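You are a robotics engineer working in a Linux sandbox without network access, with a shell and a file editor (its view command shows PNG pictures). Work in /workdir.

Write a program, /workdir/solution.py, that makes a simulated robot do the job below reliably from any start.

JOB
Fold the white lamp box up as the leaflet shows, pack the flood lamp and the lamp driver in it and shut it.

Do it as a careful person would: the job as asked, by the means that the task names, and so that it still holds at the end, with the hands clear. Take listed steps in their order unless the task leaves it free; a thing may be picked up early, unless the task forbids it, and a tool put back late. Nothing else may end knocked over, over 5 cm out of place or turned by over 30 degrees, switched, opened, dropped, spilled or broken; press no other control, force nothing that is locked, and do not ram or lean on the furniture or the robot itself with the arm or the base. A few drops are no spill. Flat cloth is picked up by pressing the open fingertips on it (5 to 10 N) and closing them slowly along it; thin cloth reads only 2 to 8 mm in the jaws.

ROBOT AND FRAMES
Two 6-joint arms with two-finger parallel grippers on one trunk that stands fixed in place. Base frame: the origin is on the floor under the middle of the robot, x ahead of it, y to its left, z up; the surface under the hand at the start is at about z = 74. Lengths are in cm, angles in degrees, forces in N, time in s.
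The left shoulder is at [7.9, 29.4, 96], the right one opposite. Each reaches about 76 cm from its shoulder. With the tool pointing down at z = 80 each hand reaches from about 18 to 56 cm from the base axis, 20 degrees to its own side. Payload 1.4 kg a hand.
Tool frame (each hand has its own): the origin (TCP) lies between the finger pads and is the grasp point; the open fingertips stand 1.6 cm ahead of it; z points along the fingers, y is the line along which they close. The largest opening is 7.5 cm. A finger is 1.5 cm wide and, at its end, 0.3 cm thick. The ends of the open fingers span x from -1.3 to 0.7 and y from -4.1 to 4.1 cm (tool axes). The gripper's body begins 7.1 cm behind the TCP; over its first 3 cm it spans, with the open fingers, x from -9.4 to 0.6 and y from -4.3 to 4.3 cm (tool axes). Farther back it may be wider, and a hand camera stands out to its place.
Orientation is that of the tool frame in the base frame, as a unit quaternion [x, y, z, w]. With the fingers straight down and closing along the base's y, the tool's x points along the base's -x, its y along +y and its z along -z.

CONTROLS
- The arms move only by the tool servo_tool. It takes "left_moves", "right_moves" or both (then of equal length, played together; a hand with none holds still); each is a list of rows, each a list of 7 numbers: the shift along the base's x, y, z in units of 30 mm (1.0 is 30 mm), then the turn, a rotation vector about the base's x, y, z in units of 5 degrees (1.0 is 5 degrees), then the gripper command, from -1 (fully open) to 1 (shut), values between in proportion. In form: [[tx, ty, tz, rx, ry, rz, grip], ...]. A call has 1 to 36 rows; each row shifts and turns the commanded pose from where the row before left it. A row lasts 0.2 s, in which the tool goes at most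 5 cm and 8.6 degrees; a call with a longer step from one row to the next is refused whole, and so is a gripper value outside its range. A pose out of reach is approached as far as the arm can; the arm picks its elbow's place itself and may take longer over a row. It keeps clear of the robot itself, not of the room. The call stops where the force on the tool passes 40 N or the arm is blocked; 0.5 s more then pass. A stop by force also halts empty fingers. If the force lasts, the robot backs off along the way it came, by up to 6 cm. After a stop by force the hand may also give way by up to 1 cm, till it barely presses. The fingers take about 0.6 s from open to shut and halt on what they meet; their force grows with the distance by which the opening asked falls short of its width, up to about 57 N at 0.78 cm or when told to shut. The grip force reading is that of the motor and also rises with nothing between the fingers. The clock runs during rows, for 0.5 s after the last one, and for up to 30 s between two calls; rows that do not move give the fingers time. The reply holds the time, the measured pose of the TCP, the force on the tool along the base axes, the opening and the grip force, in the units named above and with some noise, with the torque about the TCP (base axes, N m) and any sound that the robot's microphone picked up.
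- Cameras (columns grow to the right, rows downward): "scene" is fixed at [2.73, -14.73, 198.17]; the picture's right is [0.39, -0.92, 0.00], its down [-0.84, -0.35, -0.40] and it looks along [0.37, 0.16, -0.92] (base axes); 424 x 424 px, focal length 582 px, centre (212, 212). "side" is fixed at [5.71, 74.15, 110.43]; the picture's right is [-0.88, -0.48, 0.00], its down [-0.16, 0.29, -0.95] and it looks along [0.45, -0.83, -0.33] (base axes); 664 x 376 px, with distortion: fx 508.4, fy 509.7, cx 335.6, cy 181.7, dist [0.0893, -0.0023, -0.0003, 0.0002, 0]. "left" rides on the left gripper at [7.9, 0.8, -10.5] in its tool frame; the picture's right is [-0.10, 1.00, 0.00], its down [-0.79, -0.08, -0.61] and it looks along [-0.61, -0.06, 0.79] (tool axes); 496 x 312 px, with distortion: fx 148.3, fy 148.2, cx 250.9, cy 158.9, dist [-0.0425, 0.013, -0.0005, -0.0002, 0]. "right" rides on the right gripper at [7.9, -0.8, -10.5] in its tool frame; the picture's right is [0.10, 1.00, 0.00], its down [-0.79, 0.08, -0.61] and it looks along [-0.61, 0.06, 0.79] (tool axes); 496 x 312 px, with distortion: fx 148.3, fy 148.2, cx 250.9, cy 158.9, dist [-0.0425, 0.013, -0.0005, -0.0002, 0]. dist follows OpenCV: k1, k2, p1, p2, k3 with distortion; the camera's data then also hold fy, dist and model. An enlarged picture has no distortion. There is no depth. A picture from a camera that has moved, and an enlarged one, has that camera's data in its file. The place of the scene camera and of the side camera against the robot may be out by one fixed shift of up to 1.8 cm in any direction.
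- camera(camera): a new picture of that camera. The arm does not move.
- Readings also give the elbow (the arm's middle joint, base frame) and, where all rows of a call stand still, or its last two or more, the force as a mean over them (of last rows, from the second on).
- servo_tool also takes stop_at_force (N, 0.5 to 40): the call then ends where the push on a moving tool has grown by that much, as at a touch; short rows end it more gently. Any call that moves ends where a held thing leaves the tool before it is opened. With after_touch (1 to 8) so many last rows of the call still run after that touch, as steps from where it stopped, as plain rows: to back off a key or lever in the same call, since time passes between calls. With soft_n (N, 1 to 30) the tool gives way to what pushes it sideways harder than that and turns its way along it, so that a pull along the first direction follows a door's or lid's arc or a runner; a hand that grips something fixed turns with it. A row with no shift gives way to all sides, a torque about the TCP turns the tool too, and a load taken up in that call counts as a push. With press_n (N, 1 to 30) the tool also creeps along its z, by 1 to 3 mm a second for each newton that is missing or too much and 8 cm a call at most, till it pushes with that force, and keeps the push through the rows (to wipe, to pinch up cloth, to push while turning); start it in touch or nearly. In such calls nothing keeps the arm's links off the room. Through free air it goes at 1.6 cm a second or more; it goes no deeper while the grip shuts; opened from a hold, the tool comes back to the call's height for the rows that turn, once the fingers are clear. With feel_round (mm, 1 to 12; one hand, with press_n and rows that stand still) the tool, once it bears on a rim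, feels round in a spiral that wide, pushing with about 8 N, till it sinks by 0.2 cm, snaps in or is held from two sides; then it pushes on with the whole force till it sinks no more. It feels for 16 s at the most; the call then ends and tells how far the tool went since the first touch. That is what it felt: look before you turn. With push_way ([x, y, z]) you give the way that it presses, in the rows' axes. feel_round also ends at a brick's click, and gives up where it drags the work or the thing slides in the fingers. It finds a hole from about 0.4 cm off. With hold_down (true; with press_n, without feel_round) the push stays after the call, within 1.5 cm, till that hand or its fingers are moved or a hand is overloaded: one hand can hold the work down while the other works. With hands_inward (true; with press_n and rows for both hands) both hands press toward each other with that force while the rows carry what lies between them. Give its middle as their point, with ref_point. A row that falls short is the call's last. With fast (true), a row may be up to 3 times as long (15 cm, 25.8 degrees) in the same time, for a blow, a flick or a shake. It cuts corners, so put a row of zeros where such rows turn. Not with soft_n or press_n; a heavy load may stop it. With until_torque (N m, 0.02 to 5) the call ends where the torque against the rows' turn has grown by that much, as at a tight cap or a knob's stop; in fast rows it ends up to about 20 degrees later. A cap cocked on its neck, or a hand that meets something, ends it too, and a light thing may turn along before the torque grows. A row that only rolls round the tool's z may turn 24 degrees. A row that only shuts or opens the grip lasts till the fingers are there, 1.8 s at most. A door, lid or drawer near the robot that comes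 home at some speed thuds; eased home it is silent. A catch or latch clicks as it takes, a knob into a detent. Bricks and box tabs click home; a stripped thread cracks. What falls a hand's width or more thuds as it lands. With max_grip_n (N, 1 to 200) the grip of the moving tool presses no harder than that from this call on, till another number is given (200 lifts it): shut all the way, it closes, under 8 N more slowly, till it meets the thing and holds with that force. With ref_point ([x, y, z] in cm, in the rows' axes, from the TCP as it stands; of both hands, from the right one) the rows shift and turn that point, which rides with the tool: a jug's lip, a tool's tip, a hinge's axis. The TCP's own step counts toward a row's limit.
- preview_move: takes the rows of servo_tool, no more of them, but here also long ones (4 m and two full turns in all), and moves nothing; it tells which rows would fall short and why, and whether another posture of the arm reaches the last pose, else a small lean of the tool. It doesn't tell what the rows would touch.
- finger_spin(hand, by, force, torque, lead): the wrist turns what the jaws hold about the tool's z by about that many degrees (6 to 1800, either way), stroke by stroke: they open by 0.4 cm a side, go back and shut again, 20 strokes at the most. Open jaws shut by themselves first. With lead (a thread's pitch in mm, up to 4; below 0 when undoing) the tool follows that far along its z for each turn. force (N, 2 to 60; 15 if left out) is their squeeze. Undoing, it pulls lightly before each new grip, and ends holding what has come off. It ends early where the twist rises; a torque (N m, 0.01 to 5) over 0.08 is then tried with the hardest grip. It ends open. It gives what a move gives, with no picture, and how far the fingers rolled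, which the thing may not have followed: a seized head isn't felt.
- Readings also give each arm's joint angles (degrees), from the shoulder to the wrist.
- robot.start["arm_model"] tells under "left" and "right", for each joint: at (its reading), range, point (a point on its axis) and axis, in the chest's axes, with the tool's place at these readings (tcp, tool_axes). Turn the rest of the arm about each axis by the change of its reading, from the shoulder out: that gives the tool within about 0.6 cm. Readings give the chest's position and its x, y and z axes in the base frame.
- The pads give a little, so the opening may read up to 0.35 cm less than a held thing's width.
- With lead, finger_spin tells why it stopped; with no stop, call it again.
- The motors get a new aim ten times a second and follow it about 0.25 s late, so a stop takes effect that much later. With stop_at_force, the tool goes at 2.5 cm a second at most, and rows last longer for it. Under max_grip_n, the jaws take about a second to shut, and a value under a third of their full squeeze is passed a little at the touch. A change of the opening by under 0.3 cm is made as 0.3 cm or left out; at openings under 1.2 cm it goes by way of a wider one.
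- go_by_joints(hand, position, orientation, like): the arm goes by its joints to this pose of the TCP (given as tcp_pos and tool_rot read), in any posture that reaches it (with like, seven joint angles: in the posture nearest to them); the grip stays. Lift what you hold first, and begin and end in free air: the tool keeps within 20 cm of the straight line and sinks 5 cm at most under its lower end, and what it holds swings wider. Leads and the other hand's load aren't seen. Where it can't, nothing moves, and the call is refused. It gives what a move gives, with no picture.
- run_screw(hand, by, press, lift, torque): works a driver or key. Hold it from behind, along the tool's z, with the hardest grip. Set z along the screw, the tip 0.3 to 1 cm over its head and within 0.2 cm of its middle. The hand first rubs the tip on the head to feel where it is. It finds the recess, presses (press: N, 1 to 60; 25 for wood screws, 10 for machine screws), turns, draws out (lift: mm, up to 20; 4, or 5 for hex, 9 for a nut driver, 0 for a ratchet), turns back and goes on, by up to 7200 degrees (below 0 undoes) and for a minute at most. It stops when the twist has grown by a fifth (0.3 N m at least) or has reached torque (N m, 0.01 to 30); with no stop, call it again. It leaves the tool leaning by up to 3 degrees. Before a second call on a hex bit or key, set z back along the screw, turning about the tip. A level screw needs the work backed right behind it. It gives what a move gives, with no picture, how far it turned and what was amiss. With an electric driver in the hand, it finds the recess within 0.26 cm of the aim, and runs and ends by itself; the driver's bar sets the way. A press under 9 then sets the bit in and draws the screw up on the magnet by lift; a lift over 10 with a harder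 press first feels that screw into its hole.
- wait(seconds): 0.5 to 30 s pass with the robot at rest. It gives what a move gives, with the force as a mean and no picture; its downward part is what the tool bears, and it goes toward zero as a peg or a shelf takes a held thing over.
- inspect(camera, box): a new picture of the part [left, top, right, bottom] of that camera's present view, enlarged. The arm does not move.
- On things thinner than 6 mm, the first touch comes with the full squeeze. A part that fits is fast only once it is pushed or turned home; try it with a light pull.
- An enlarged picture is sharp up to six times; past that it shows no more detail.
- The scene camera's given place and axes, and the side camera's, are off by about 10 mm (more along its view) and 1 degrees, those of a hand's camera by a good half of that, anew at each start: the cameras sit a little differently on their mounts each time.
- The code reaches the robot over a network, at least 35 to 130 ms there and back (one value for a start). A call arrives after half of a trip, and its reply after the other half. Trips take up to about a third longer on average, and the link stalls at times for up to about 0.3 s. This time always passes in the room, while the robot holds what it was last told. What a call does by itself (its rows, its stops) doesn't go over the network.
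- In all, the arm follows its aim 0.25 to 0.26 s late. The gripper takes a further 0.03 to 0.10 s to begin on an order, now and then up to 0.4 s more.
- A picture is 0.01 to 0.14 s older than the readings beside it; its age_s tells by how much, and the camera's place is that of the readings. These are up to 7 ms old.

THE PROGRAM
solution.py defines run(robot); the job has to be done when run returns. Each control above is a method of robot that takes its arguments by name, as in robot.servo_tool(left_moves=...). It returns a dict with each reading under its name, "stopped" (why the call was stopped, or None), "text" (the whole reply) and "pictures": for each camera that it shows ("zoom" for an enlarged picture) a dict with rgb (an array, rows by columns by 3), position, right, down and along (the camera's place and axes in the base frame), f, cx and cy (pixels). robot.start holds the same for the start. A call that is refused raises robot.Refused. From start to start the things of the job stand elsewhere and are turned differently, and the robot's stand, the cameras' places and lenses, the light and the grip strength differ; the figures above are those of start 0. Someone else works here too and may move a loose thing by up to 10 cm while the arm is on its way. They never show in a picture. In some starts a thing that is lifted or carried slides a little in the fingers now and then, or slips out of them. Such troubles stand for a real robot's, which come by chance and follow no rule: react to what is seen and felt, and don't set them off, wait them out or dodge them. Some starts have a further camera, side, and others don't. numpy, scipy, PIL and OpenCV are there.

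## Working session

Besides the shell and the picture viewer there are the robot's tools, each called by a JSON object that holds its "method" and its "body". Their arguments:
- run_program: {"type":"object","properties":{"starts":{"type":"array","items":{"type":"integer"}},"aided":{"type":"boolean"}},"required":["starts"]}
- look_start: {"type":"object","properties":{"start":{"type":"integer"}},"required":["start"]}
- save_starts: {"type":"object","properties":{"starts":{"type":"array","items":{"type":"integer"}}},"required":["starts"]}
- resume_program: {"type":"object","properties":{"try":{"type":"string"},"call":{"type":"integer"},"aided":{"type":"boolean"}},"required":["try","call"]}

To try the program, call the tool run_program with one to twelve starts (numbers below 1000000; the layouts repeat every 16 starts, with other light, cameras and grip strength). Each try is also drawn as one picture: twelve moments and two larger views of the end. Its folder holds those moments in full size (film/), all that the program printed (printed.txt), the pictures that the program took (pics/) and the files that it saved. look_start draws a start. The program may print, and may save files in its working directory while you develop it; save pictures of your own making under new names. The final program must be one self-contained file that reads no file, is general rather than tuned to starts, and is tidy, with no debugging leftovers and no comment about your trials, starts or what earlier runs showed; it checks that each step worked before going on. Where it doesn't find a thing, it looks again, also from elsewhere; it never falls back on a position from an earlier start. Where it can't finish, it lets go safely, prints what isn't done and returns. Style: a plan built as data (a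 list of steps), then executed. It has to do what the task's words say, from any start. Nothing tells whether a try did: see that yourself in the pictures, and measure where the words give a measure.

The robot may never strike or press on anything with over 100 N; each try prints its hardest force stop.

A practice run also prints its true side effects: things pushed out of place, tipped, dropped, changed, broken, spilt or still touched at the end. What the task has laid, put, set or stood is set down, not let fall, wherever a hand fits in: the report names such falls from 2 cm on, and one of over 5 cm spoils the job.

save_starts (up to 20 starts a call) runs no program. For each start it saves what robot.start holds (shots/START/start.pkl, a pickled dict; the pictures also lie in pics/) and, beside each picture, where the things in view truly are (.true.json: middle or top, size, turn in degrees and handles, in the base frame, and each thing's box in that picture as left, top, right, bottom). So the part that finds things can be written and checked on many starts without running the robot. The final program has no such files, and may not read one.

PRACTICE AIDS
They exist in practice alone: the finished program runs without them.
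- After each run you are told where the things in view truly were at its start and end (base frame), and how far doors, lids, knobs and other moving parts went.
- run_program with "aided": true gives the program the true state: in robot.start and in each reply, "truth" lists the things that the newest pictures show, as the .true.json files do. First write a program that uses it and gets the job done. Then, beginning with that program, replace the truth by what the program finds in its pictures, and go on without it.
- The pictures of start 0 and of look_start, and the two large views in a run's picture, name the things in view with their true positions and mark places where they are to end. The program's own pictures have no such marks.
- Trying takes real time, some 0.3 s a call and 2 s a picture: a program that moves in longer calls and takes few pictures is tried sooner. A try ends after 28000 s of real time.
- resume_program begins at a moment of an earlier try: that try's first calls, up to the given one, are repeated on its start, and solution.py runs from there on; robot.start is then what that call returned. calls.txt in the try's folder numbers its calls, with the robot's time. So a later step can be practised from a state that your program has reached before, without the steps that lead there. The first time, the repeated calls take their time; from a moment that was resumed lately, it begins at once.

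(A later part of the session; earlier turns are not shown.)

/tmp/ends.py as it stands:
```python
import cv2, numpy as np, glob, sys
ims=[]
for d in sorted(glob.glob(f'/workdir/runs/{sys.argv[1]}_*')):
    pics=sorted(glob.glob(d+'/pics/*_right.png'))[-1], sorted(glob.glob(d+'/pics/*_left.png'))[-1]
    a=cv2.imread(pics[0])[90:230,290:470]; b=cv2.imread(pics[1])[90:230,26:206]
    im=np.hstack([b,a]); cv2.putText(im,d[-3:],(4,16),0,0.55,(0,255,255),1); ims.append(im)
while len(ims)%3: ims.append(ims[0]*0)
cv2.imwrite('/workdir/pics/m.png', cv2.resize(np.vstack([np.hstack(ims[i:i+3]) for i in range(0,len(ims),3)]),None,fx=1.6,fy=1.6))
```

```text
truly, parts that move: white lamp box left inner wall turns from 90 (shut) to 0 (open) degrees: -0 at the start, -0.5 to 105.6 on the way, 87 at the end; white lamp box right front ear turns from 90 (shut) to 0 (open) degrees: -0 at the start, -27.5 to 169.5 on the way, 89.5 at the end; white lamp box right outer wall turns from 90 (shut) to 0 (open) degrees: -0 at the start, -0 to 90.5 on the way, 89.6 at the end; white lamp box left wall top turns from 90 (shut) to 0 (open) degrees: -0 at the start, -0.5 to 97.3 on the way, 92.4 at the end; white lamp box right wall top turns from 90 (shut) to 0 (open) degrees: -0 at the start, -0 to 92.4 on the way, 90 at the end; white lamp box left outer wall turns from 90 (shut) to 0 (open) degrees: -0 at the start, -0 to 90.5 on the way, 89.6 at the end; white lamp box right inner wall turns from 90 (shut) to 0 (open) degrees: -0 at the start, -0 to 106.6 on the way, 89.3 at the end; white lamp box front wall turns from 90 (shut) to 0 (open) degrees: 0 at the start, 0 to 152.7 on the way, 89.2 at the end
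The box is folded up, packed and shut.

start 247: the program ran to its end; ended at 657 s after 322 calls; force stops 1, the hardest at 40 N; side effects: none; picture: runs/072_start247/film.png
truly, at the start (base frame, cm): white lamp box middle [43.9, 7.1, 74.1], turned 126.0 degrees; flood lamp middle [33.9, 31.2, 75.2], turned -24.0 degrees; white lamp box inside top [43.6, 6.9, 74.2], turned 126.0 degrees; lamp driver middle [35.1, -21.2, 74.9], turned -27.0 degrees; white lamp box tuck flap middle [24.4, -6.9, 74.1], turned to -0.0 degrees (shut 90.0, open 0.0); white lamp box lid middle [30.7, -2.4, 74.1], turned to -0.0 degrees (shut 90.0, open 0.0); white lamp box right lid wing middle [24.8, 5.7, 74.1], turned to 0.0 degrees (shut 90.0, open 0.0); white lamp box left lid wing middle [36.5, -10.6, 74.1], turned to 0.0 degrees (shut 90.0, open 0.0); white lamp box right inner wall middle [33.2, 22.0, 74.1], turned to -0.0 degrees (shut 90.0, open 0.0); white lamp box right wall top middle [35.1, 19.3, 74.1], turned to -0.0 degrees (shut 90.0, open 0.0); white lamp box back wall middle [37.3, 2.3, 74.1], turned to -0.0 degrees (shut 90.0, open 0.0); white lamp box right outer wall middle [37.1, 16.6, 74.1], turned to -0.0 degrees (shut 90.0, open 0.0); white lamp box right back ear middle [31.2, 11.0, 74.1], turned to 0.0 degrees (shut 90.0, open 0.0); white lamp box left back ear middle [43.6, -6.1, 74.1], turned to 0.0 degrees (shut 90.0, open 0.0); white lamp box right front ear middle [44.2, 20.4, 74.1], turned to -0.0 degrees (shut 90.0, open 0.0); white lamp box left outer wall middle [50.8, -2.3, 74.1], turned to -0.0 degrees (shut 90.0, open 0.0)
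truly, at the end (base frame, cm): white lamp box middle [40.4, -1.0, 74.1], turned -89.0 degrees; flood lamp middle [39.2, 1.4, 75.4], turned 1.0 degrees; white lamp box inside top [40.8, -1.0, 74.2], turned -89.0 degrees; lamp driver middle [39.9, -4.5, 75.1], turned 2.0 degrees; white lamp box left wall top middle [40.2, 7.4, 80.3], turned to 87.5 degrees (shut 90.0, open 0.0); white lamp box right wall top middle [40.5, -9.4, 80.3], turned to 89.4 degrees (shut 90.0, open 0.0); white lamp box left front ear middle [37.3, 7.3, 77.1], turned to 89.5 degrees (shut 90.0, open 0.0); white lamp box left outer wall middle [40.2, 7.6, 77.2], turned to 89.6 degrees (shut 90.0, open 0.0); white lamp box left lid wing middle [40.2, 6.7, 77.8], turned to 90.3 degrees (shut 90.0, open 0.0); white lamp box right front ear middle [37.6, -9.4, 77.1], turned to 89.5 degrees (shut 90.0, open 0.0); white lamp box left inner wall middle [40.2, 7.1, 77.3], turned to 91.8 degrees (shut 90.0, open 0.0); white lamp box right outer wall middle [40.5, -9.6, 77.2], turned to 89.6 degrees (shut 90.0, open 0.0); white lamp box right lid wing middle [40.6, -8.7, 77.8], turned to 90.2 degrees (shut 90.0, open 0.0); white lamp box right inner wall middle [40.5, -9.1, 77.3], turned to 89.9 degrees (shut 90.0, open 0.0); white lamp box left back ear middle [43.0, 7.4, 77.0], turned to 89.5 degrees (shut 90.0, open 0.0); white lamp box right back ear middle [43.3, -9.3, 77.0], turned to 89.5 degrees (shut 90.0, open 0.0)
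truly, parts that move: white lamp box tuck flap turns from 90 (shut) to 0 (open) degrees: -0 at the start, -0.6 to 123.1 on the way, 88.2 at the end; white lamp box lid turns from 90 (shut) to 0 (open) degrees: -0 at the start, -3.6 to 91.4 on the way, 91.4 at the end; white lamp box right lid wing turns from 90 (shut) to 0 (open) degrees: 0 at the start, -1.4 to 163.5 on the way, 90.2 at the end; white lamp box left lid wing turns from 90 (shut) to 0 (open) degrees: 0 at the start, -0.5 to 164.1 on the way, 90.3 at the end; white lamp box right inner wall turns from 90 (shut) to 0 (open) degrees: -0 at the start, -0 to 107.1 on the way, 89.9 at the end; white lamp box right wall top turns from 90 (shut) to 0 (open) degrees: -0 at the start, -0 to 91.2 on the way, 89.4 at the end; white lamp box back wall turns from 90 (shut) to 0 (open) degrees: -0 at the start, -0 to 153.4 on the way, 91 at the end; white lamp box right outer wall turns from 90 (shut) to 0 (open) degrees: -0 at the start, -0.1 to 90.5 on the way, 89.6 at the end
The box is folded up, packed and shut.
```

```bash
cd /workdir; python /tmp/ends.py 072; ls runs/072_start239 runs/072_start239/pics | head -80; cat runs/072_start239/printed.txt; tail -50 runs/072_start239/calls.txt | cut -c1-220
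```

```text
runs/072_start239:
calls.txt
film
film.png
pics
printed.txt
solution.py

runs/072_start239/pics:
000_left.json
000_left.png
000_right.json
000_right.png
000_scene.json
000_scene.png
000_side.json
000_side.png
002_left.json
002_left.png
003_right.json
003_right.png
005_left.json
005_left.png
007_right.json
007_right.png
009_left.json
009_left.png
010_right.json
010_right.png
012_left.json
012_left.png
013_right.json
013_right.png
016_left.json
016_left.png
017_right.json
017_right.png
024_left.json
024_left.png
025_zoom.json
025_zoom.png
048_left.json
048_left.png
049_right.json
049_right.png
058_left.json
058_left.png
059_right.json
059_right.png
064_left.json
064_left.png
065_right.json
065_right.png
073_left.json
073_left.png
074_right.json
074_right.png
081_left.json
081_left.png
082_right.json
082_right.png
089_left.json
089_left.png
090_right.json
090_right.png
097_left.json
097_left.png
098_right.json
098_right.png
112_left.json
112_left.png
113_right.json
113_right.png
120_left.json
120_left.png
121_right.json
121_right.png
126_left.json
126_left.png
127_right.json
Stopped: could not crease the top of the right side wall. Not done: crease the top of the right side wall; roll the right side wall over the ears; lock the right side wall; set the front wall upright; set the back wall upright; lift the end of the left side wall; raise the left side wall; crease the top of the left side wall; roll the left side wall over the ears; lock the left side wall; pack the flood lamp; pack the lamp driver; fold the left wing in; fold the tuck flap; fold the right wing in; shut the lid
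130 283.1 s servo_tool
131 284.4 s servo_tool
132 286.4 s servo_tool
133 286.5 s camera
134 286.6 s camera
135 292.2 s servo_tool
136 294.2 s servo_tool
137 296.9 s servo_tool
138 297.0 s camera
139 297.1 s camera
140 302.9 s servo_tool
141 306.1 s servo_tool
142 308.9 s servo_tool
143 309.0 s camera
144 309.1 s camera
145 313.9 s servo_tool
146 315.9 s servo_tool
147 320.2 s servo_tool
148 323.1 s servo_tool
149 324.7 s servo_tool
150 324.8 s camera
151 324.9 s camera
152 329.4 s servo_tool
153 331.6 s servo_tool
154 335.5 s servo_tool
155 337.7 s servo_tool
156 337.8 s camera
157 337.9 s camera
158 343.8 s servo_tool
159 346.9 s servo_tool
160 349.3 s servo_tool
161 353.9 s wait
162 355.9 s servo_tool
163 356.0 s camera
164 356.1 s camera
165 362.5 s servo_tool
166 365.8 s servo_tool
167 368.2 s servo_tool
168 372.8 s wait
169 374.8 s servo_tool
170 374.9 s camera
171 375.0 s camera
172 382.5 s servo_tool
173 385.1 s servo_tool
174 385.2 s camera
175 385.3 s camera
176 401.4 s servo_tool
177 402.2 s servo_tool
178 403.8 s servo_tool
179 404.6 s servo_tool
```

View /workdir/pics/m.png

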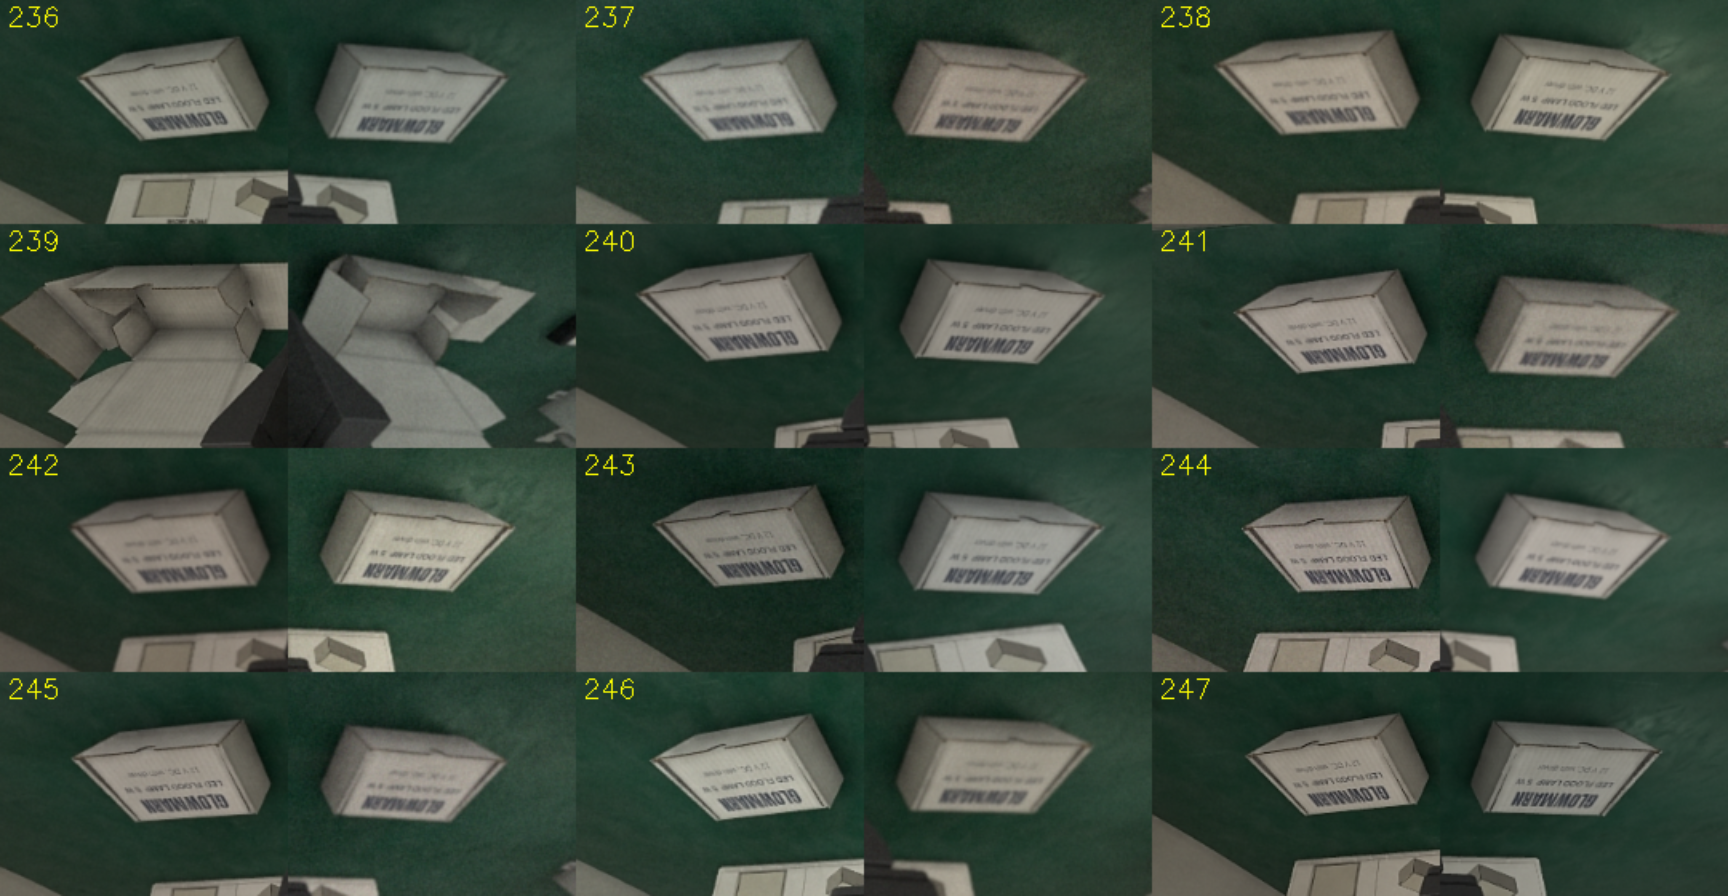

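View /workdir/runs/072_start239/film.png

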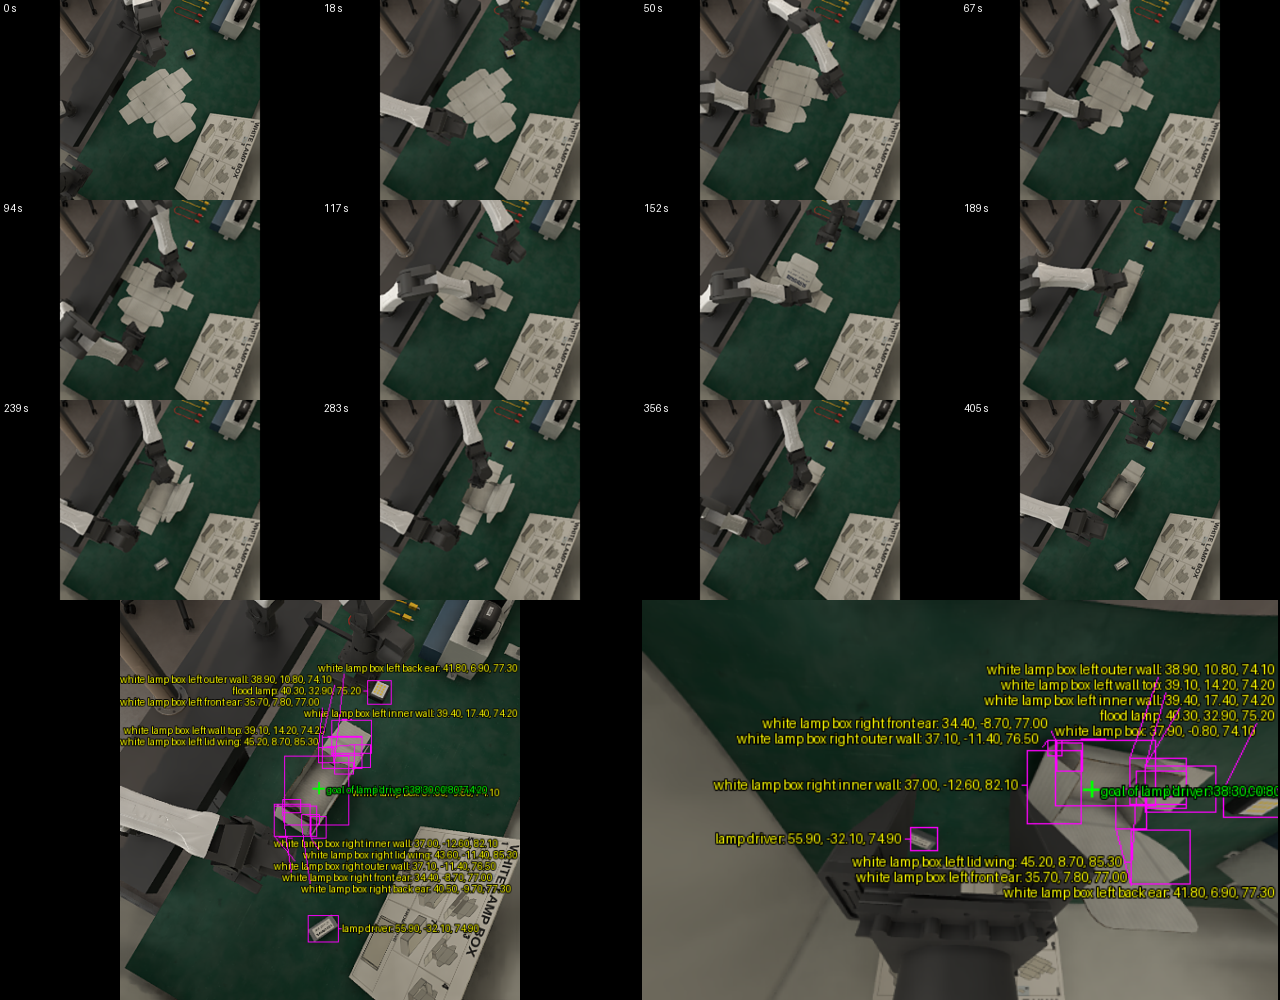

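```bash
cd /workdir; cat src/g_fold.py
```

```text
FINGER_HALF = 0.3


def between(first, last, spacing=15):
    return np.linspace(first, last, int(abs(last - first) / spacing) + 2)


def outside(angle, radius):
    """Where a fingertip touches the outside of a panel folded by this angle: across from its crease, and above."""
    return radius * cos(angle) + FINGER_HALF * sin(angle), radius * sin(angle) - FINGER_HALF * cos(angle)


def pin(job, side, way_in, other, turned=0):
    """A fingertip keeps the floor pressed on the table."""
    x, y, _, *posture = way_in[-1]
    job.steady(side, way_in, [(x, y, CARD, *posture, 0, (0, 0, -force)) for force in (0, 15)], other, turned=turned)


def flick(job, side, frame, x, edge, radius, ahead=0):
    """A fingertip pushes against a flat panel's cut edge and carries it up by friction."""
    def pose(y, z, push=0, press=0):
        return x, y, z, 0, np.interp(z, (2, 4.5), (0, ahead)), np.interp(z, (3, 5), (-5, 5)), 0, (0, -push, -press)
    y = edge + FINGER_HALF
    job.go({side: [pose(y + 1, 2), pose(y + 1, 1)]}, frame)
    job.touch_down({side: frame.pose(side, *pose(y + 1, 0))})
    job.go({side: [pose(y + 1, 0.7), pose(y + 1, 0), pose(y + 1, 0, 0, 5), pose(y, 0, 10, 5)]}, frame, step=0.45)
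    z = frame.from_base(job.arms[side].pose().tip)[2]
    way = [pose(y, z, 10, press) for press in (3.5, 2, 0.5, -1)]
    way += [pose(y + radius * (cos(angle) - 1), z + radius * sin(angle), push) for angle, push in ((10, 10), (20, 10), (30, 10), (45, 9), (62, 5))]
    job.go({side: way + [pose(y - 0.85 * radius, 0.8 * radius, 1)]}, frame, step=2)
    job.go({side: [pose(y - 0.5 * radius, 0.95 * radius), (x, y + 2, 5, 0, ahead / 2, 30)]}, frame)


def hoist(job, side, frame, x, ahead, crease, edge, angle):
    """Pinches the raised end of a row of panels, swings the row up about its first crease, drawn taut, and lets it back."""
    def pose(at, pull, gap=0.0, beyond=0.0):
        radius = edge - crease - 1.8 + beyond
        return (x, crease + radius * cos(at), radius * sin(at), 0, ahead * min(at / 50, 1), np.interp(at, (10, 100), (45, 0)), gap,
                (0, pull * cos(at), pull * sin(at)))
    job.go({side: [(x, edge + 0.6, 5.1, 0, 0, 45, 4), (x, edge - 2.2, 2.3, 0, 0, 45, 4)]}, frame, step=2)
    job.go({side: [(x, edge - 2.2, 2.3, 0, 0, 45, gap) for gap in (3, 2, 1, 0, 0, 0)]}, frame, max_grip_n=200)
    job.go({side: [pose(at, 5) for at in between(20, angle, 10)] + [pose(angle, 5)] + [pose(at, 3) for at in between(angle, 55, 20)]}, frame, step=2.5)
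    job.go({side: [pose(55, 0, 0, -1)] * 2 + [pose(55, 0, 3, -1)] * 3 + [pose(55, 0, 3, 4)]}, frame)


def crosswise(job):
    """The side on which the lid lies, and a frame with the left hand's +y or the right hand's -y toward its end of the blank."""
    side = LEFT if wrap(job.box.yaw) > 0 else RIGHT
    return side, job.box.moved(0, 0, -90 * side)


def wall_arc(x, first, last, force, leans):
    """A fingertip on the outside of the front or back wall takes it from one angle to another."""
    way = []
    for angle in between(first, last):
        across, z = outside(angle, 4.2)
        slant = np.interp(angle, (0, 90, 120), (150, 60, 30))
        way.append((x, HALF_WIDTH + across, z, 0, 0, np.interp(angle, (40, 90, 130), leans), 0, (0, -force * sin(slant), -force * cos(slant))))
    return way


def pin_for_back(job):
    side = crosswise(job)[0]
    pin(job, -side, [(0, 8, 9, 0, 0, 25), (0, -1.5, 7, 0, 0, 32), (0, -1.5, 1, 0, 0, 32)], (0, 29, 9), -90 * side)


def flick_tuck(job):
    pin_for_back(job)
    flick(job, *crosswise(job), 0, 26.95, 5.6)
    job.see({'tuck': 36})


def lift_back(job):
    pin_for_back(job)
    hoist(job, *crosswise(job), 0, -20, HALF_WIDTH, 26.85, 106)
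    job.see({'back': 43, 'tuck': 8})


def pin_for_front(job):
    side = crosswise(job)[0]
    way_in = [(0, 20, 23, 0, -15, 40), (0, 8, 22, 0, -20, 30), (0, 3, 13, 0, -10, 20), (0.5, 1.5, 6, 0, 0, 20), (0.5, 1.5, 1, 0, 0, 20)]
    pin(job, side, way_in, (2.5, 15, 9), -90 * side)


def flick_front(job):
    pin_for_front(job)
    side, frame = crosswise(job)
    flick(job, -side, frame, 2.5, 11.3, HEIGHT)
    job.see({'front': 35})


def fold_front_and_back(job):
    """Each wall is taken far beyond upright; lying on the floor, it serves to hold the box while the other is folded."""
    pin_for_front(job)
    lid_side, frame = crosswise(job)
    side = -lid_side
    leans = (50, 35, 45)
    job.go({side: [(0, 14, 4, 0, 0, 45), (0, 12.7, 0.8, 0, 0, 50)] + wall_arc(0, 13, 90, 1, leans) + wall_arc(0, 100, 145, 4, leans)}, frame, step=2)
    across, z = outside(152, 4.2)
    job.go({side: [(0, HALF_WIDTH + across, z, 0, 0, out, 0, (0, 0, -force)) for out, force in ((45, 8), (58, 14))]}, frame, step=0.6)
    job.let_go()
    job.go({lid_side: [(0, 27, 14, 0, 0, 45), (0, 23, 5, 0, 0, 55), (0, 13, 3, 0, 0, 55)]}, frame)
    leans = (55, 42, 30)
    job.go({lid_side: wall_arc(0, 40, 90, 1, leans) + wall_arc(0, 100, 138, 4, leans)}, frame, step=1.5)
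    job.go({side: [(0, HALF_WIDTH + across, z, 0, 0, 58)] + wall_arc(0, 140, 70, 0, (65, 65, 62)) + [(0, 14, 4, 0, 0, 60), (0, 22, 10, 0, 0, 30)]}, frame, step=2)
    job.go({lid_side: [(0, HALF_WIDTH + across, z, 0, 0, 30, 0, (0, -1, -force)) for force in (6, 15)]}, frame, step=0.6)
    job.arms.call('wait', seconds=10)
    job.go({lid_side: wall_arc(0, 150, 70, 0, leans) + [(0, 15, 5, 0, 0, 45), (0, 22, 12, 0, 0, 10)]}, frame, step=1.5)
    job.see({'front': 82, 'back': 88, **{name: -14 for name in CREASES if 'ear' in name}})


WORK_PLACE = Frame(40, 0, 0)


def square(job):
    x, y, _ = WORK_PLACE.from_base(job.box.origin)
    return abs(wrap(job.box.yaw)) < 7 and (-3.5 if len(job.locked) == 2 else -2) < x < 1.5 and abs(y) < 3.5


def square_box(job):
    """The hand on the lid's side takes the front wall, and brings the box to the work place with the lid away from the robot.

    The hand goes a little beyond, as the box trails it.
    """
    job.let_go()
    side, start, goal = crosswise(job)[0], job.box, WORK_PLACE
    spin, wall = wrap(start.yaw), -HALF_WIDTH - 0.2 - 2 * cos(job.angles['front'])

    def pose(box, z, gap):
        return box.pose(side, wall, 2.8, z, -90, -12 * (job.angles['tuck'] > 30), 22, gap)
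    over_lid = [(-4, 20, 25, 0, -25, 15), (-5, -2, 25, 0, -25, 0, 6)]
    way_in = over_lid if abs(spin) > 45 else [start.pose(side, -7, 16, 14, -45, -10, 22, 6)]
    way_in = way_in + [pose(start, 13, 6), pose(start, 8, 6)]
    job.go({side: way_in, -side: [BASE.pose(-side, *FAR_ASIDE)]}, Frame(start.x, start.y))
    if not job.go({side: [pose(start, 4, gap) for gap in (6, 4, 2, 1, 0, 0)]}, step=1.5, max_grip_n=200):
        job.go({side: way_in[::-1]}, Frame(start.x, start.y))
        job.go({side: [job.stand_by(side)] for side in NAME})
        job.see()
        return
    shift = goal.origin - start.origin
    shift, spin_by = shift * (1 + 0.7 / max(np.linalg.norm(shift), 1)), -spin - np.clip(0.25 * spin, -3.5, 3.5)
    route = [Frame(*(start.origin + shift * share ** 2)[:2], spin + spin_by * share) for share in np.linspace(0, 1, 10)]
    job.go({side: [pose(box, 4, 0) for box in route] + [pose(route[-1], z, gap) for z, gap in ((4, 0), (4, 2), (4, 4), (4, 4), (9, 4))]}, step=2, swing=5)
    job.go({side: [(-6, 16, 13, -30, -10, 15)], -side: [job.stand_by(-side)]}, goal)
    job.box = goal
    job.see()


EAR_POSTURES = {'back': ((25, -10, 47), (20, -12, 55), (25, -44, 40), (22, -48, 33)),
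                'front': ((66, -20, 33), (65, -12, 32), (64, -5, 31), (62, 5, 30))}
EAR_OVERFOLD = {'back': 158, 'front': 148}
WALL_SIGN = {'back': 1, 'front': -1}
BY_FRONT_WALL, CLEAR_OF_WALLS = (-2.2, 3.4, 0, -22, 17), (-0.5, 3.9, -85, -14, 26)
BESIDE_BOX = (-3, 21.5, 14, 0, -25, 20)


def pin_floor(job, side, hold):
    """Comes down between the walls, along the fingers."""
    x, y, yaw, ahead, out = hold
    way_in = [(x + back * sin(ahead), y + across * sin(out) - 0.3 * (z > 1), z, yaw, ahead, out) for z, back, across in ((13, 5, 4), (5, 2, 0), (1, 0, 0))]
    pin(job, side, [BESIDE_BOX] + way_in, BESIDE_BOX)


def fold_ear(job, side, wall):
    """A fingertip takes an ear far round its upright crease, and lets it spring back."""
    pin_floor(job, -side, BY_FRONT_WALL)
    name, sign = f'{NAME[side]} {wall} ear', WALL_SIGN[wall]

    def pose(angle, force=0.0, beyond=0.0, off=0.0):
        radius = np.interp(angle, (90, 150), (2.45, 3.2)) + beyond
        angles = {**job.angles, f'left {wall} ear': angle, wall: np.interp(angle, (90, 150), (job.angles[wall], min(job.angles[wall], 62)))}
        tip = on_panel(angles, f'left {wall} ear', (sign * (HALF_WIDTH + 1.8), EAR_HINGE + radius, -0.35 - off))
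        low = max(1.9 - tip[2], 0) * (angle < 90)
        tip += vec(sign * cos(angles[wall]) / sin(angles[wall]), 0, 1) * low
        posture = [np.interp(angle, (0, 45, 90, 150), values) for values in zip(*EAR_POSTURES[wall])]
        return (*tip, *posture, 0, (-sign * force * cos(angle), -force * sin(angle), 0))
    start = min(job.angles[name], 90)
    entry = pose(start, 0, 4.5, 1.5)
    job.go({side: [(entry[0], max(entry[1], 16), 8, entry[3], min(entry[4], -3), entry[5]), entry, pose(start, off=1.2)]})
    last = EAR_OVERFOLD[wall]
    job.go({side: [pose(angle, np.interp(angle, (0, 150), (1, 2.5))) for angle in between(start, last)] + [pose(last, 2.5)] * 14}, step=1.2)
    job.go({side: [pose(angle) for angle in between(last - 8, 70, 20)] + [(pose(70)[0], 15, 6, *pose(70)[3:])]}, step=2)
    job.see({name: 90})


def right_front(job, side):
    """Pushes the front wall upright, from outside, near its end."""
    pin_floor(job, -side, CLEAR_OF_WALLS)
    posture = (66, -25, 40)

    def pose(angle, y, force=0.0):
        across, z = outside(angle, 3.6)
        return -HALF_WIDTH - across - 0.3, y, z, *posture, 0, (force, 0, 0)
    start = job.angles['front'] - 22
    job.go({side: [(-9, 20, 10, *posture), pose(start, 13), pose(start, 6.8)]})
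    job.go({side: [pose(angle, 6.8, 1.5) for angle in between(start, 95)] + [pose(95, 6.8, 1.5)] * 3}, step=1)
    job.go({side: [pose(60, 6.8), pose(60, 13), (-7, 20, 12, 30, -25, 30)]}, step=2.5)
    job.see({'front': 89})


def right_back(job, side):
    """Pushes the back wall upright, from outside, reaching in under the lid's wing."""
    pin_floor(job, -side, CLEAR_OF_WALLS)

    def pose(angle, y, force=0.0):
        across, z = outside(angle, 3.6)
        return HALF_WIDTH + across + 0.3, y, z + (y - 7) * 0.3, 0, -8, 67, 0, (-force, 0, 0)
    start = job.angles['back'] - 22
    job.go({side: [(3, 21, 11, 0, -15, 45), pose(start, 16), pose(start, 12), pose(start, 7)]})
    job.go({side: [pose(angle, 7, 1.5) for angle in between(start, 104)] + [pose(104, 7, 1.5)] * 8}, step=1)
    job.go({side: [pose(66, 7), pose(66, 12), pose(66, 16), (3, 22, 10, 0, -10, 40)]}, step=2.5)
    job.see({'back': 91})


def jaws(job, side, stages, lean):
    """Poses of a hand that closes across a side wall. A stage: the upper fingertip's y and z, opening, outward lean and push."""
    def pose(y, z, gap, out, push=0, press=0):
        place = job.box.pose(side, -1.7, y + gap / 2 * cos(out), z - gap / 2 * sin(out), gap=gap, push=(0, -push, -press))
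        return place._replace(axes=job.box.axes @ turn(-side * out) @ turn(y=-lean) @ DOWN)
    return {side: [pose(*stage) for stage in stages]}


def lean_for(job, side, hardest):
    """How far the hand leans away from the lid: as far as the robot's trunk allows in the hardest stage."""
    return next((lean for lean in (26, 23, 20, 17) if job.arms[side].allows(jaws(job, side, [hardest], lean)[side][0])), 14)


def side_angles(side, **angles):
    return {f'{NAME[side]} {part}': angle for part, angle in angles.items()}


def flick_side(job, side):
    """Lifts the inner wall's end off the table."""
    pin_floor(job, -side, CLEAR_OF_WALLS)
    flick(job, side, job.box, -2.5, 21.3, 6, -20)
    job.see(side_angles(side, inner=32))


def lift_side(job, side):
    pin_floor(job, -side, CLEAR_OF_WALLS)
    hoist(job, side, job.box, -2, -24, HALF_LENGTH, 21.3, 92)
    job.see(side_angles(side, outer=43, inner=16))


def iron(job, side, way_in, push, press):
    """The shut fingers, lying across the upright side wall, press its narrow top flat."""
    pressing = (6.6, 6.1, 0, 65, push, press)
    lean = lean_for(job, side, pressing)
    for stages, step in way_in + [([(6.6, 6.4, 0, 65, push / 3, 3), pressing], 0.5)]:
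        job.go(jaws(job, side, stages, lean), step=step)
    job.arms.call('wait', seconds=4)
    job.go(jaws(job, side, ((6.6, 6.1, 0, 65, 1, 2), (7.6, 7.6, 0, 65), (11, 9, 0, 65)), lean), step=1.5)


def crease_top(job, side):
    """Takes the row of side panels upright by the inner wall, and creases the top."""
    pin_floor(job, -side, CLEAR_OF_WALLS)
    arc = [(HALF_LENGTH + radius * cos(angle), radius * sin(angle), 0, 65) for angle, radius in ((45, 8.1), (60, 8.2), (75, 8.3), (90, 8.5))]
    iron(job, side, [([(22, 10, 0, 45), (20, 5.5, 0, 60), (15.5, 4.3, 0, 64)], 3.5), (arc + [(6.9, 8.2, 0, 65), (6.6, 7, 0, 65)], 1.2)], 6, 21)
    job.see(side_angles(side, outer=49, top=52, inner=40))


def stand_side(job, side):
    """A fingertip on the outside of an outer wall that has sunk takes it upright again."""
    pin_floor(job, -side, CLEAR_OF_WALLS)
    frame, x, leans = job.box.moved(0, side * (HALF_LENGTH - HALF_WIDTH), 0), -2.5, (50, 60, 60)
    clear = [(x, 19, 12, 0, 0, 40), (x, 16, 4, 0, 0, 48)]
    job.go({side: clear + [(x, 13.2, 0.7, 0, 0, 50)] + wall_arc(x, 13, 92, 2, leans)}, frame, step=2)
    job.arms.call('wait', seconds=4)
    job.go({side: wall_arc(x, 92, 30, 0, leans) + clear[::-1]}, frame, step=2)
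    job.see(side_angles(side, outer=48))


def note_lock(job, side):
    if job.arms.clicks:
        job.locked.add(side)
        job.angles.update({name: 90.0 for name in ('front', 'back', f'{NAME[side]} front ear', f'{NAME[side]} back ear')})
    job.see(side_angles(side, outer=90, top=90, inner=90))


def roll_side(job, side):
    """The lower fingertip backs the outer wall while the upper one rolls the inner wall down over the ears.

    The fingers then pinch the rolled wall and push it down till its tab clicks into the floor's slot.
    """
    pin_floor(job, -side, CLEAR_OF_WALLS)
    job.arms.clicks = 0
    lean = lean_for(job, side, (8.35, 3, 0, 0, 0, 26))
    way = partial(jaws, job, side, lean=lean)
    job.go(way([(13.2, 10.3, 6, 62)] * 3), step=2, max_grip_n=200)
    job.go(way(((12.6, 9.2, 6, 62), (9, 8.4, 6, 62), (6.2, 7.4, 5.6, 60))), step=1.5)
    job.go(way(((4.9, 7.4, 5.7, 47), (4.9, 6.5, 5, 42), (5, 5.3, 4.3, 34), (5.3, 4.2, 3.6, 22), (5.8, 3.3, 2.9, 12),
                (6.4, 2.8, 2.3, 4), (7.2, 2.8, 1.5, 0))), step=0.6, swing=4)
    job.go(way([(8, 3, 0.7, 0)] * 3))
    job.go(way([(8.35, 3, 0, 0)] * 4), max_grip_n=15)
    for force, grip in ((16, 15), (21, 15), (26, 15), (31, 22), (36, 30)):
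        if not job.arms.clicks:
            pushing = (8.35, 3, 0, 0, 0, force)
            job.go(way([pushing] * 3, lean=min(lean, lean_for(job, side, pushing))), step=0.4, max_grip_n=grip)
    job.arms.call('wait', seconds=2)
    job.go(way([(8.35, 2.6, 0, 0, 0, 8), (6.85, 2.6, 3, 0, 0, 3), (6.85, 2.6, 3, 0), (6.85, 2.8, 3, 0)]), step=1.5, max_grip_n=200)
    job.go({side: [(-4.5, 8.35, 9, 0, -lean, 0, 3), BESIDE_BOX]}, step=2)
    note_lock(job, side)


def press_home(job, side):
    """Presses on the top of a wall that is rolled but has not clicked."""
    pin_floor(job, -side, CLEAR_OF_WALLS)
    job.arms.clicks = 0
    for force in (21, 28, 34):
        if not job.arms.clicks:
            iron(job, side, [([(12, 10, 0, 65), (6.6, 8, 0, 65)], 2)], 1, force)
    job.go({side: [BESIDE_BOX]})
    note_lock(job, side)
```

```bash
cd /workdir; cat src/z_run.py src/zz_run.py; cat src/f_job.py; ls runs/072_start239/pics | grep png | tail -22 | tr '\n' ' '
```

```text
class Step(NamedTuple):
    """What is to be done, how, and by what it is known to be done; needs: the steps whose results each try relies on."""
    title: str
    action: Callable
    done: Callable
    tries: int = 3
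    needs: tuple = ()


def at_least(angle, *names):
    return lambda job: sum(job.angles[name] for name in names) >= angle


SQUARE = Step('set the box square before the robot', square_box, square)


def parking_step(name):
    return Step(f'set the {name} aside', partial(park, name=name), partial(parked, name=name), 8)


def wall_steps():
    lay = Step('lay the flat box crosswise', place_blank, blank_placed, 10)
    end = Step('lift the end of the lid', flick_tuck, at_least(15, 'back', 'lid', 'tuck'), 6)
    back = Step('raise the back wall', lift_back, at_least(30, 'back'), 3, (end,))
    front = Step('raise the front wall', flick_front, at_least(24, 'front'), 6)
    both = Step('fold the front and back walls up', fold_front_and_back, lambda job: min(job.angles['front'], job.angles['back']) > 62, 2)
    return [lay, end, back, front, both, SQUARE]


def ear_step(side, wall):
    name = f'{NAME[side]} {wall} ear'
    return Step(f'fold the {name} in', partial(fold_ear, side=side, wall=wall), at_least(76, name), 3, (SQUARE,))


def side_steps(side):
    name = f'{NAME[side]} side wall'
    outer, top, inner = (f'{NAME[side]} {part}' for part in ('outer', 'top', 'inner'))
    front = Step('set the front wall upright', partial(right_front, side=side), at_least(85, 'front'), 3, (SQUARE,))
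    back = Step('set the back wall upright', partial(right_back, side=side), at_least(85, 'back'), 3, (SQUARE,))
    end = Step(f'lift the end of the {name}', partial(flick_side, side=side), at_least(20, outer, top, inner), 6, (SQUARE,))
    lift = Step(f'raise the {name}', partial(lift_side, side=side), at_least(30, outer), 3, (end, SQUARE))
    crease = Step(f'crease the top of the {name}', partial(crease_top, side=side), at_least(62, top, inner), 2, (SQUARE,))
    stand = Step(f'stand the {name} up', partial(stand_side, side=side), at_least(38, outer), 2, (SQUARE,))
    roll = Step(f'roll the {name} over the ears', partial(roll_side, side=side), at_least(250, outer, top, inner), 4, (stand, SQUARE))
    lock = Step(f'lock the {name}', partial(press_home, side=side), lambda job: side in job.locked, 2, (roll,))
    return [front, back, end, lift, crease, roll, lock]


def packing_step(name):
    return Step(f'pack the {name}', partial(pack, name=name), lambda job: name in job.packed, 6, (parking_step(name),))


def lid_steps():
    left, right = (Step(f'fold the {NAME[side]} wing in', partial(fold_wing, side=side), at_least(80, f'{NAME[side]} wing'), 4, (SQUARE,))
                   for side in (LEFT, RIGHT))
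    tuck = Step('fold the tuck flap', fold_tuck, at_least(50, 'tuck'), 3, (SQUARE,))
    return [left, tuck, right, Step('shut the lid', shut_lid, at_least(85, 'lid'), 3, (left, tuck, right, SQUARE))]


def make_plan():
    return [Step('find the flat box', survey, lambda job: job.table is not None, 2),
            parking_step(DRIVER), parking_step(LAMP),
            *wall_steps(),
            *(ear_step(side, wall) for side in (LEFT, RIGHT) for wall in ('back', 'front')),
            *side_steps(RIGHT), *side_steps(LEFT),
            packing_step(LAMP), packing_step(DRIVER),
            *lid_steps()]


def carry_out(job, step):
    for _ in range(step.tries):
        if step.done(job):
            return
        for earlier in step.needs:
            carry_out(job, earlier)
        step.action(job)
    if job.usual and not step.done(job):
        job.see(job.usual, from_here=False)
    if not step.done(job):
        raise Trouble(f'could not {step.title}')
def leave(job):
    """Sets down what is carried, lets go and draws both hands clear."""
    with suppress(Trouble):
        job.let_go()
    for side, arm in job.arms.items():
        with suppress(Trouble):
            if arm.gap > arm.aim.gap + 2:
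                job.go({side: [arm.aim._replace(tip=vec(*arm.aim.tip[:2], TABLE + 0.8))]}, step=0.5, stop_at_force=10)
            drop_hold(job, side)
            job.go({side: [job.stand_by(side)]})


def run(robot):
    job, plan = Job(robot), make_plan()
    for number, step in enumerate(plan):
        try:
            carry_out(job, step)
        except Trouble as trouble:
            leave(job)
            print(f'Stopped: {trouble}. Not done:', '; '.join(later.title for later in plan[number:]))
            return
    print('The box is folded up, packed and shut.')
class Table:
    """What the pictures have shown of the table: where it is bare, and where its near edge and its ends are."""

    def __init__(self, views, blank):
        self.grid = table_grid(1.0)
        bare = np.zeros(self.grid.shape[:2], bool)
        for view in views:
            bare |= view.read(view.card(), view.project(self.grid)) < -0.9
        bare = cv2.medianBlur(np.uint8(bare), 3)
        self.edge = float(np.percentile(np.argmax(bare[:, 26:106], axis=0), 30))
        self.bare = cv2.morphologyEx(bare | self.covered([blank], 1.0), cv2.MORPH_CLOSE, np.ones((11, 11)))
        self.bare[self.grid[..., 0] < self.edge] = 0
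        self.room = cv2.distanceTransform(self.bare, cv2.DIST_L2, 5)
        self.ends = self.grid[0, np.flatnonzero(self.bare[38:56].mean(axis=0) > 0.5)[[0, -1]], 1]
        ahead = self.bare | (self.grid[..., 0] < self.edge + 20) | (np.abs(self.grid[..., 1]) > 40)
        self.room_ahead = cv2.distanceTransform(np.uint8(ahead), cv2.DIST_L2, 5)

    def cells(self, points):
        return (np.asarray(points)[..., 1::-1] - self.grid[0, 0, 1::-1]).astype(np.float32)

    def covered(self, frames, margin):
        """The cells that the flat blank covers, or nearly, in any of these places."""
        outside = np.ones(self.grid.shape[:2], np.uint8)
        for frame in frames:
            for panel in PANELS.values():
                cv2.fillPoly(outside, [np.int32(self.cells(frame.to_base(np.c_[panel[3], np.zeros(len(panel[3]))])).round())], 0)
        return np.uint8(cv2.distanceTransform(outside, cv2.DIST_L2, 5) <= margin)

    def read(self, image, points):
        return View.read(image, self.cells(np.reshape(points, (-1, 3))) + 0.5).min()

    def clearance(self, frame):
        return self.read(self.room_ahead, frame.to_base(OUTLINE))

    def has_room(self, pose):
        """Whether the fingertips are over bare table, and the hand clear of what stands behind."""
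        return self.read(self.room, pose.tip) > 2.5 and self.read(self.room_ahead, pose.tip + pose.axes @ vec(-9.8, 0, -5.9)) > 1

    def clears(self, pose):
        """Whether the whole hand stays between the table's ends, where there may be a wall, and before what stands behind."""
        hand = (np.vstack(hand_parts(pose.gap, True)) - TIP) @ pose.axes.T + pose.tip
        return self.ends[0] + 0.5 < hand[:, 1].min() and hand[:, 1].max() < self.ends[1] - 0.5 and self.read(self.room_ahead, hand) > 0.5

    def backed_off(self, frame, clearance):
        """The frame, drawn toward the robot till the flat blank is that far from whatever stands behind it."""
        for back in np.arange(0, 20, 0.25):
            drawn = Frame(frame.x - back, frame.y, frame.yaw)
            if self.clearance(drawn) >= clearance:
                return drawn
        return frame

    def route(self, start, goal):
        """Places of the blank on its way to the goal."""
        first, last, spin = start.to_base(MIDDLE), goal.to_base(MIDDLE), wrap(goal.yaw - start.yaw)
        count = int(max(abs(spin) / 5, np.linalg.norm(last - first) / 2)) + 1
        route = [start]
        for k in range(1, count + 1):
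            yaw = start.yaw + spin * k / count
            frame = Frame(*(first + (last - first) * k / count - turn(z=yaw) @ MIDDLE)[:2], yaw)
            route.append(self.backed_off(frame, min(2.5, self.clearance(start) + 0.5 * k)))
        return route


BASE = Frame()
STAND_BY, FAR_ASIDE = (32, 24, 16, 0, 0, 0), (34, 34, 16, 0, 0, 0)
LOOKOUTS = ((32, 17, 20, 0, -5, 5), (42, 33, 15, 0, -22, 0), (29, 30, 15, 0, 12, 0), (36, 13, 21, 0, -25, 10), (37, 30, 12, 75, 5, 0))


class Hold(NamedTuple):
    """A hand that steadies the box: its way there and back, and where the box stood."""
    side: int
    way_in: list
    way_out: list
    box: Frame


class Job:
    """The robot, and what it knows of the box and the things."""

    def __init__(self, robot):
        self.robot, self.arms = robot, Arms(robot)
        self.eyes = Eyes(robot, self.arms)
        self.box, self.angles, self.usual, self.views = None, dict.fromkeys(CREASES, 0.0), (), []
        self.table, self.goal, self.hold = None, None, None
        self.items, self.packed, self.locked = {}, set(), set()

    def go(self, ways, frame=None, **pace):
        """Moves the hands through poses, given as such or as the arguments of Frame.pose."""
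        frame = frame or self.box
        return self.arms.move({side: [pose if isinstance(pose, Pose) else frame.pose(side, *pose) for pose in way]
                               for side, way in ways.items()}, **pace)

    def look_from(self, pose, frame=BASE):
        self.go({side: [(*pose, WIDEST)] for side in NAME}, frame, step=4.5)
        return [self.eyes.look(side) for side in NAME]

    def stand_by(self, side):
        """A pose up and out of the way."""
        return BASE.pose(side, *STAND_BY, self.arms[side].aim.gap)

    def touch_down(self, poses):
        """The fingertips feel for the table at these poses."""
        self.go({side: [pose, pose._replace(push=vec(0, 0, -12))] for side, pose in poses.items()}, step=0.45)
        self.eyes.felt(poses)

    def see(self, usual=(), from_here=True):
        """Finds the box and the angles of its creases anew. usual: the angles that the last action usually leaves."""
        self.usual, angles = usual, {**self.angles, **dict(usual)}
        fast = [name for name in CREASES for side in self.locked
                if name in ('front', 'back') or name.startswith(NAME[side]) and 'wing' not in name]
        movable = [name for name in CREASES if name not in fast and 'top' not in name]
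        loose = [name for name in movable if name in usual or name in ('front', 'back') and angles[name] > 30]
        states = [vec(self.box.x, self.box.y, self.box.yaw, *(known[name] for name in CREASES)) for known in [angles] + [self.angles] * bool(usual)]
        spread = vec(0.6, 0.6, 2, *(0.3 if name in fast else 2 if 'top' in name else 10 if name in usual else 4 for name in CREASES))
        for lookout in [None] * from_here + [STAND_BY, LOOKOUTS[0]]:
            if lookout:
                self.let_go()
            self.views = self.look_from(lookout) if lookout else [self.eyes.look(side) for side in NAME]
            fit = Fit(self.views, self.table, states[0], spread)
            fit.settle([fit.search(state) for state in states] if lookout else states, movable if lookout else loose)
            if fit.agrees():
                self.box, self.angles = Frame(*fit.state[:3]), dict(zip(CREASES, fit.state[3:]))
                return
        raise Trouble('the box is not to be made out')

    def holds(self, side, way_in):
        """Whether this hand has this hold, and the box has not slid away under it."""
        tip = self.arms[side].aim.tip
        return bool(self.hold) and self.hold[:2] == (side, way_in) \
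            and np.linalg.norm(self.box.from_base(tip) - self.hold.box.from_base(tip)) < 1.8

    def steady(self, side, way_in, grip, other, way_out=None, turned=0, look=True):
        """One hand takes hold of the box, unless it has that hold already, while the other goes to its own start.

        The poses are given in the box frame, turned by this angle.
        """
        for _ in range(3):
            if self.holds(side, way_in):
                return
            self.let_go()
            frame = self.box.moved(0, 0, turned)
            self.go({side: way_in[:-1], -side: [other]}, frame)
            self.go({side: way_in[-1:]}, frame, step=2)
            self.go({side: grip}, frame, step=0.45, max_grip_n=20)
            self.hold = Hold(side, way_in, [frame.pose(side, *pose) for pose in way_out or way_in[::-1]], self.box)
            if look:
                self.see()
        if not self.holds(side, way_in):
            raise Trouble('the box gets away from the hand that is to steady it')

    def let_go(self):
        """The hand that steadies the box leaves it."""
        if self.hold:
            hold, self.hold = self.hold, None
            self.go({hold.side: hold.way_out}, step=3, max_grip_n=200)
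145_left.png 146_right.png 151_left.png 152_right.png 157_left.png 158_right.png 164_left.png 165_right.png 169_left.png 170_right.png 175_left.png 176_right.png 183_left.png 184_right.png 190_left.png 191_right.png 198_left.png 199_right.png 206_left.png 207_right.png 210_left.png 211_right.png 
```

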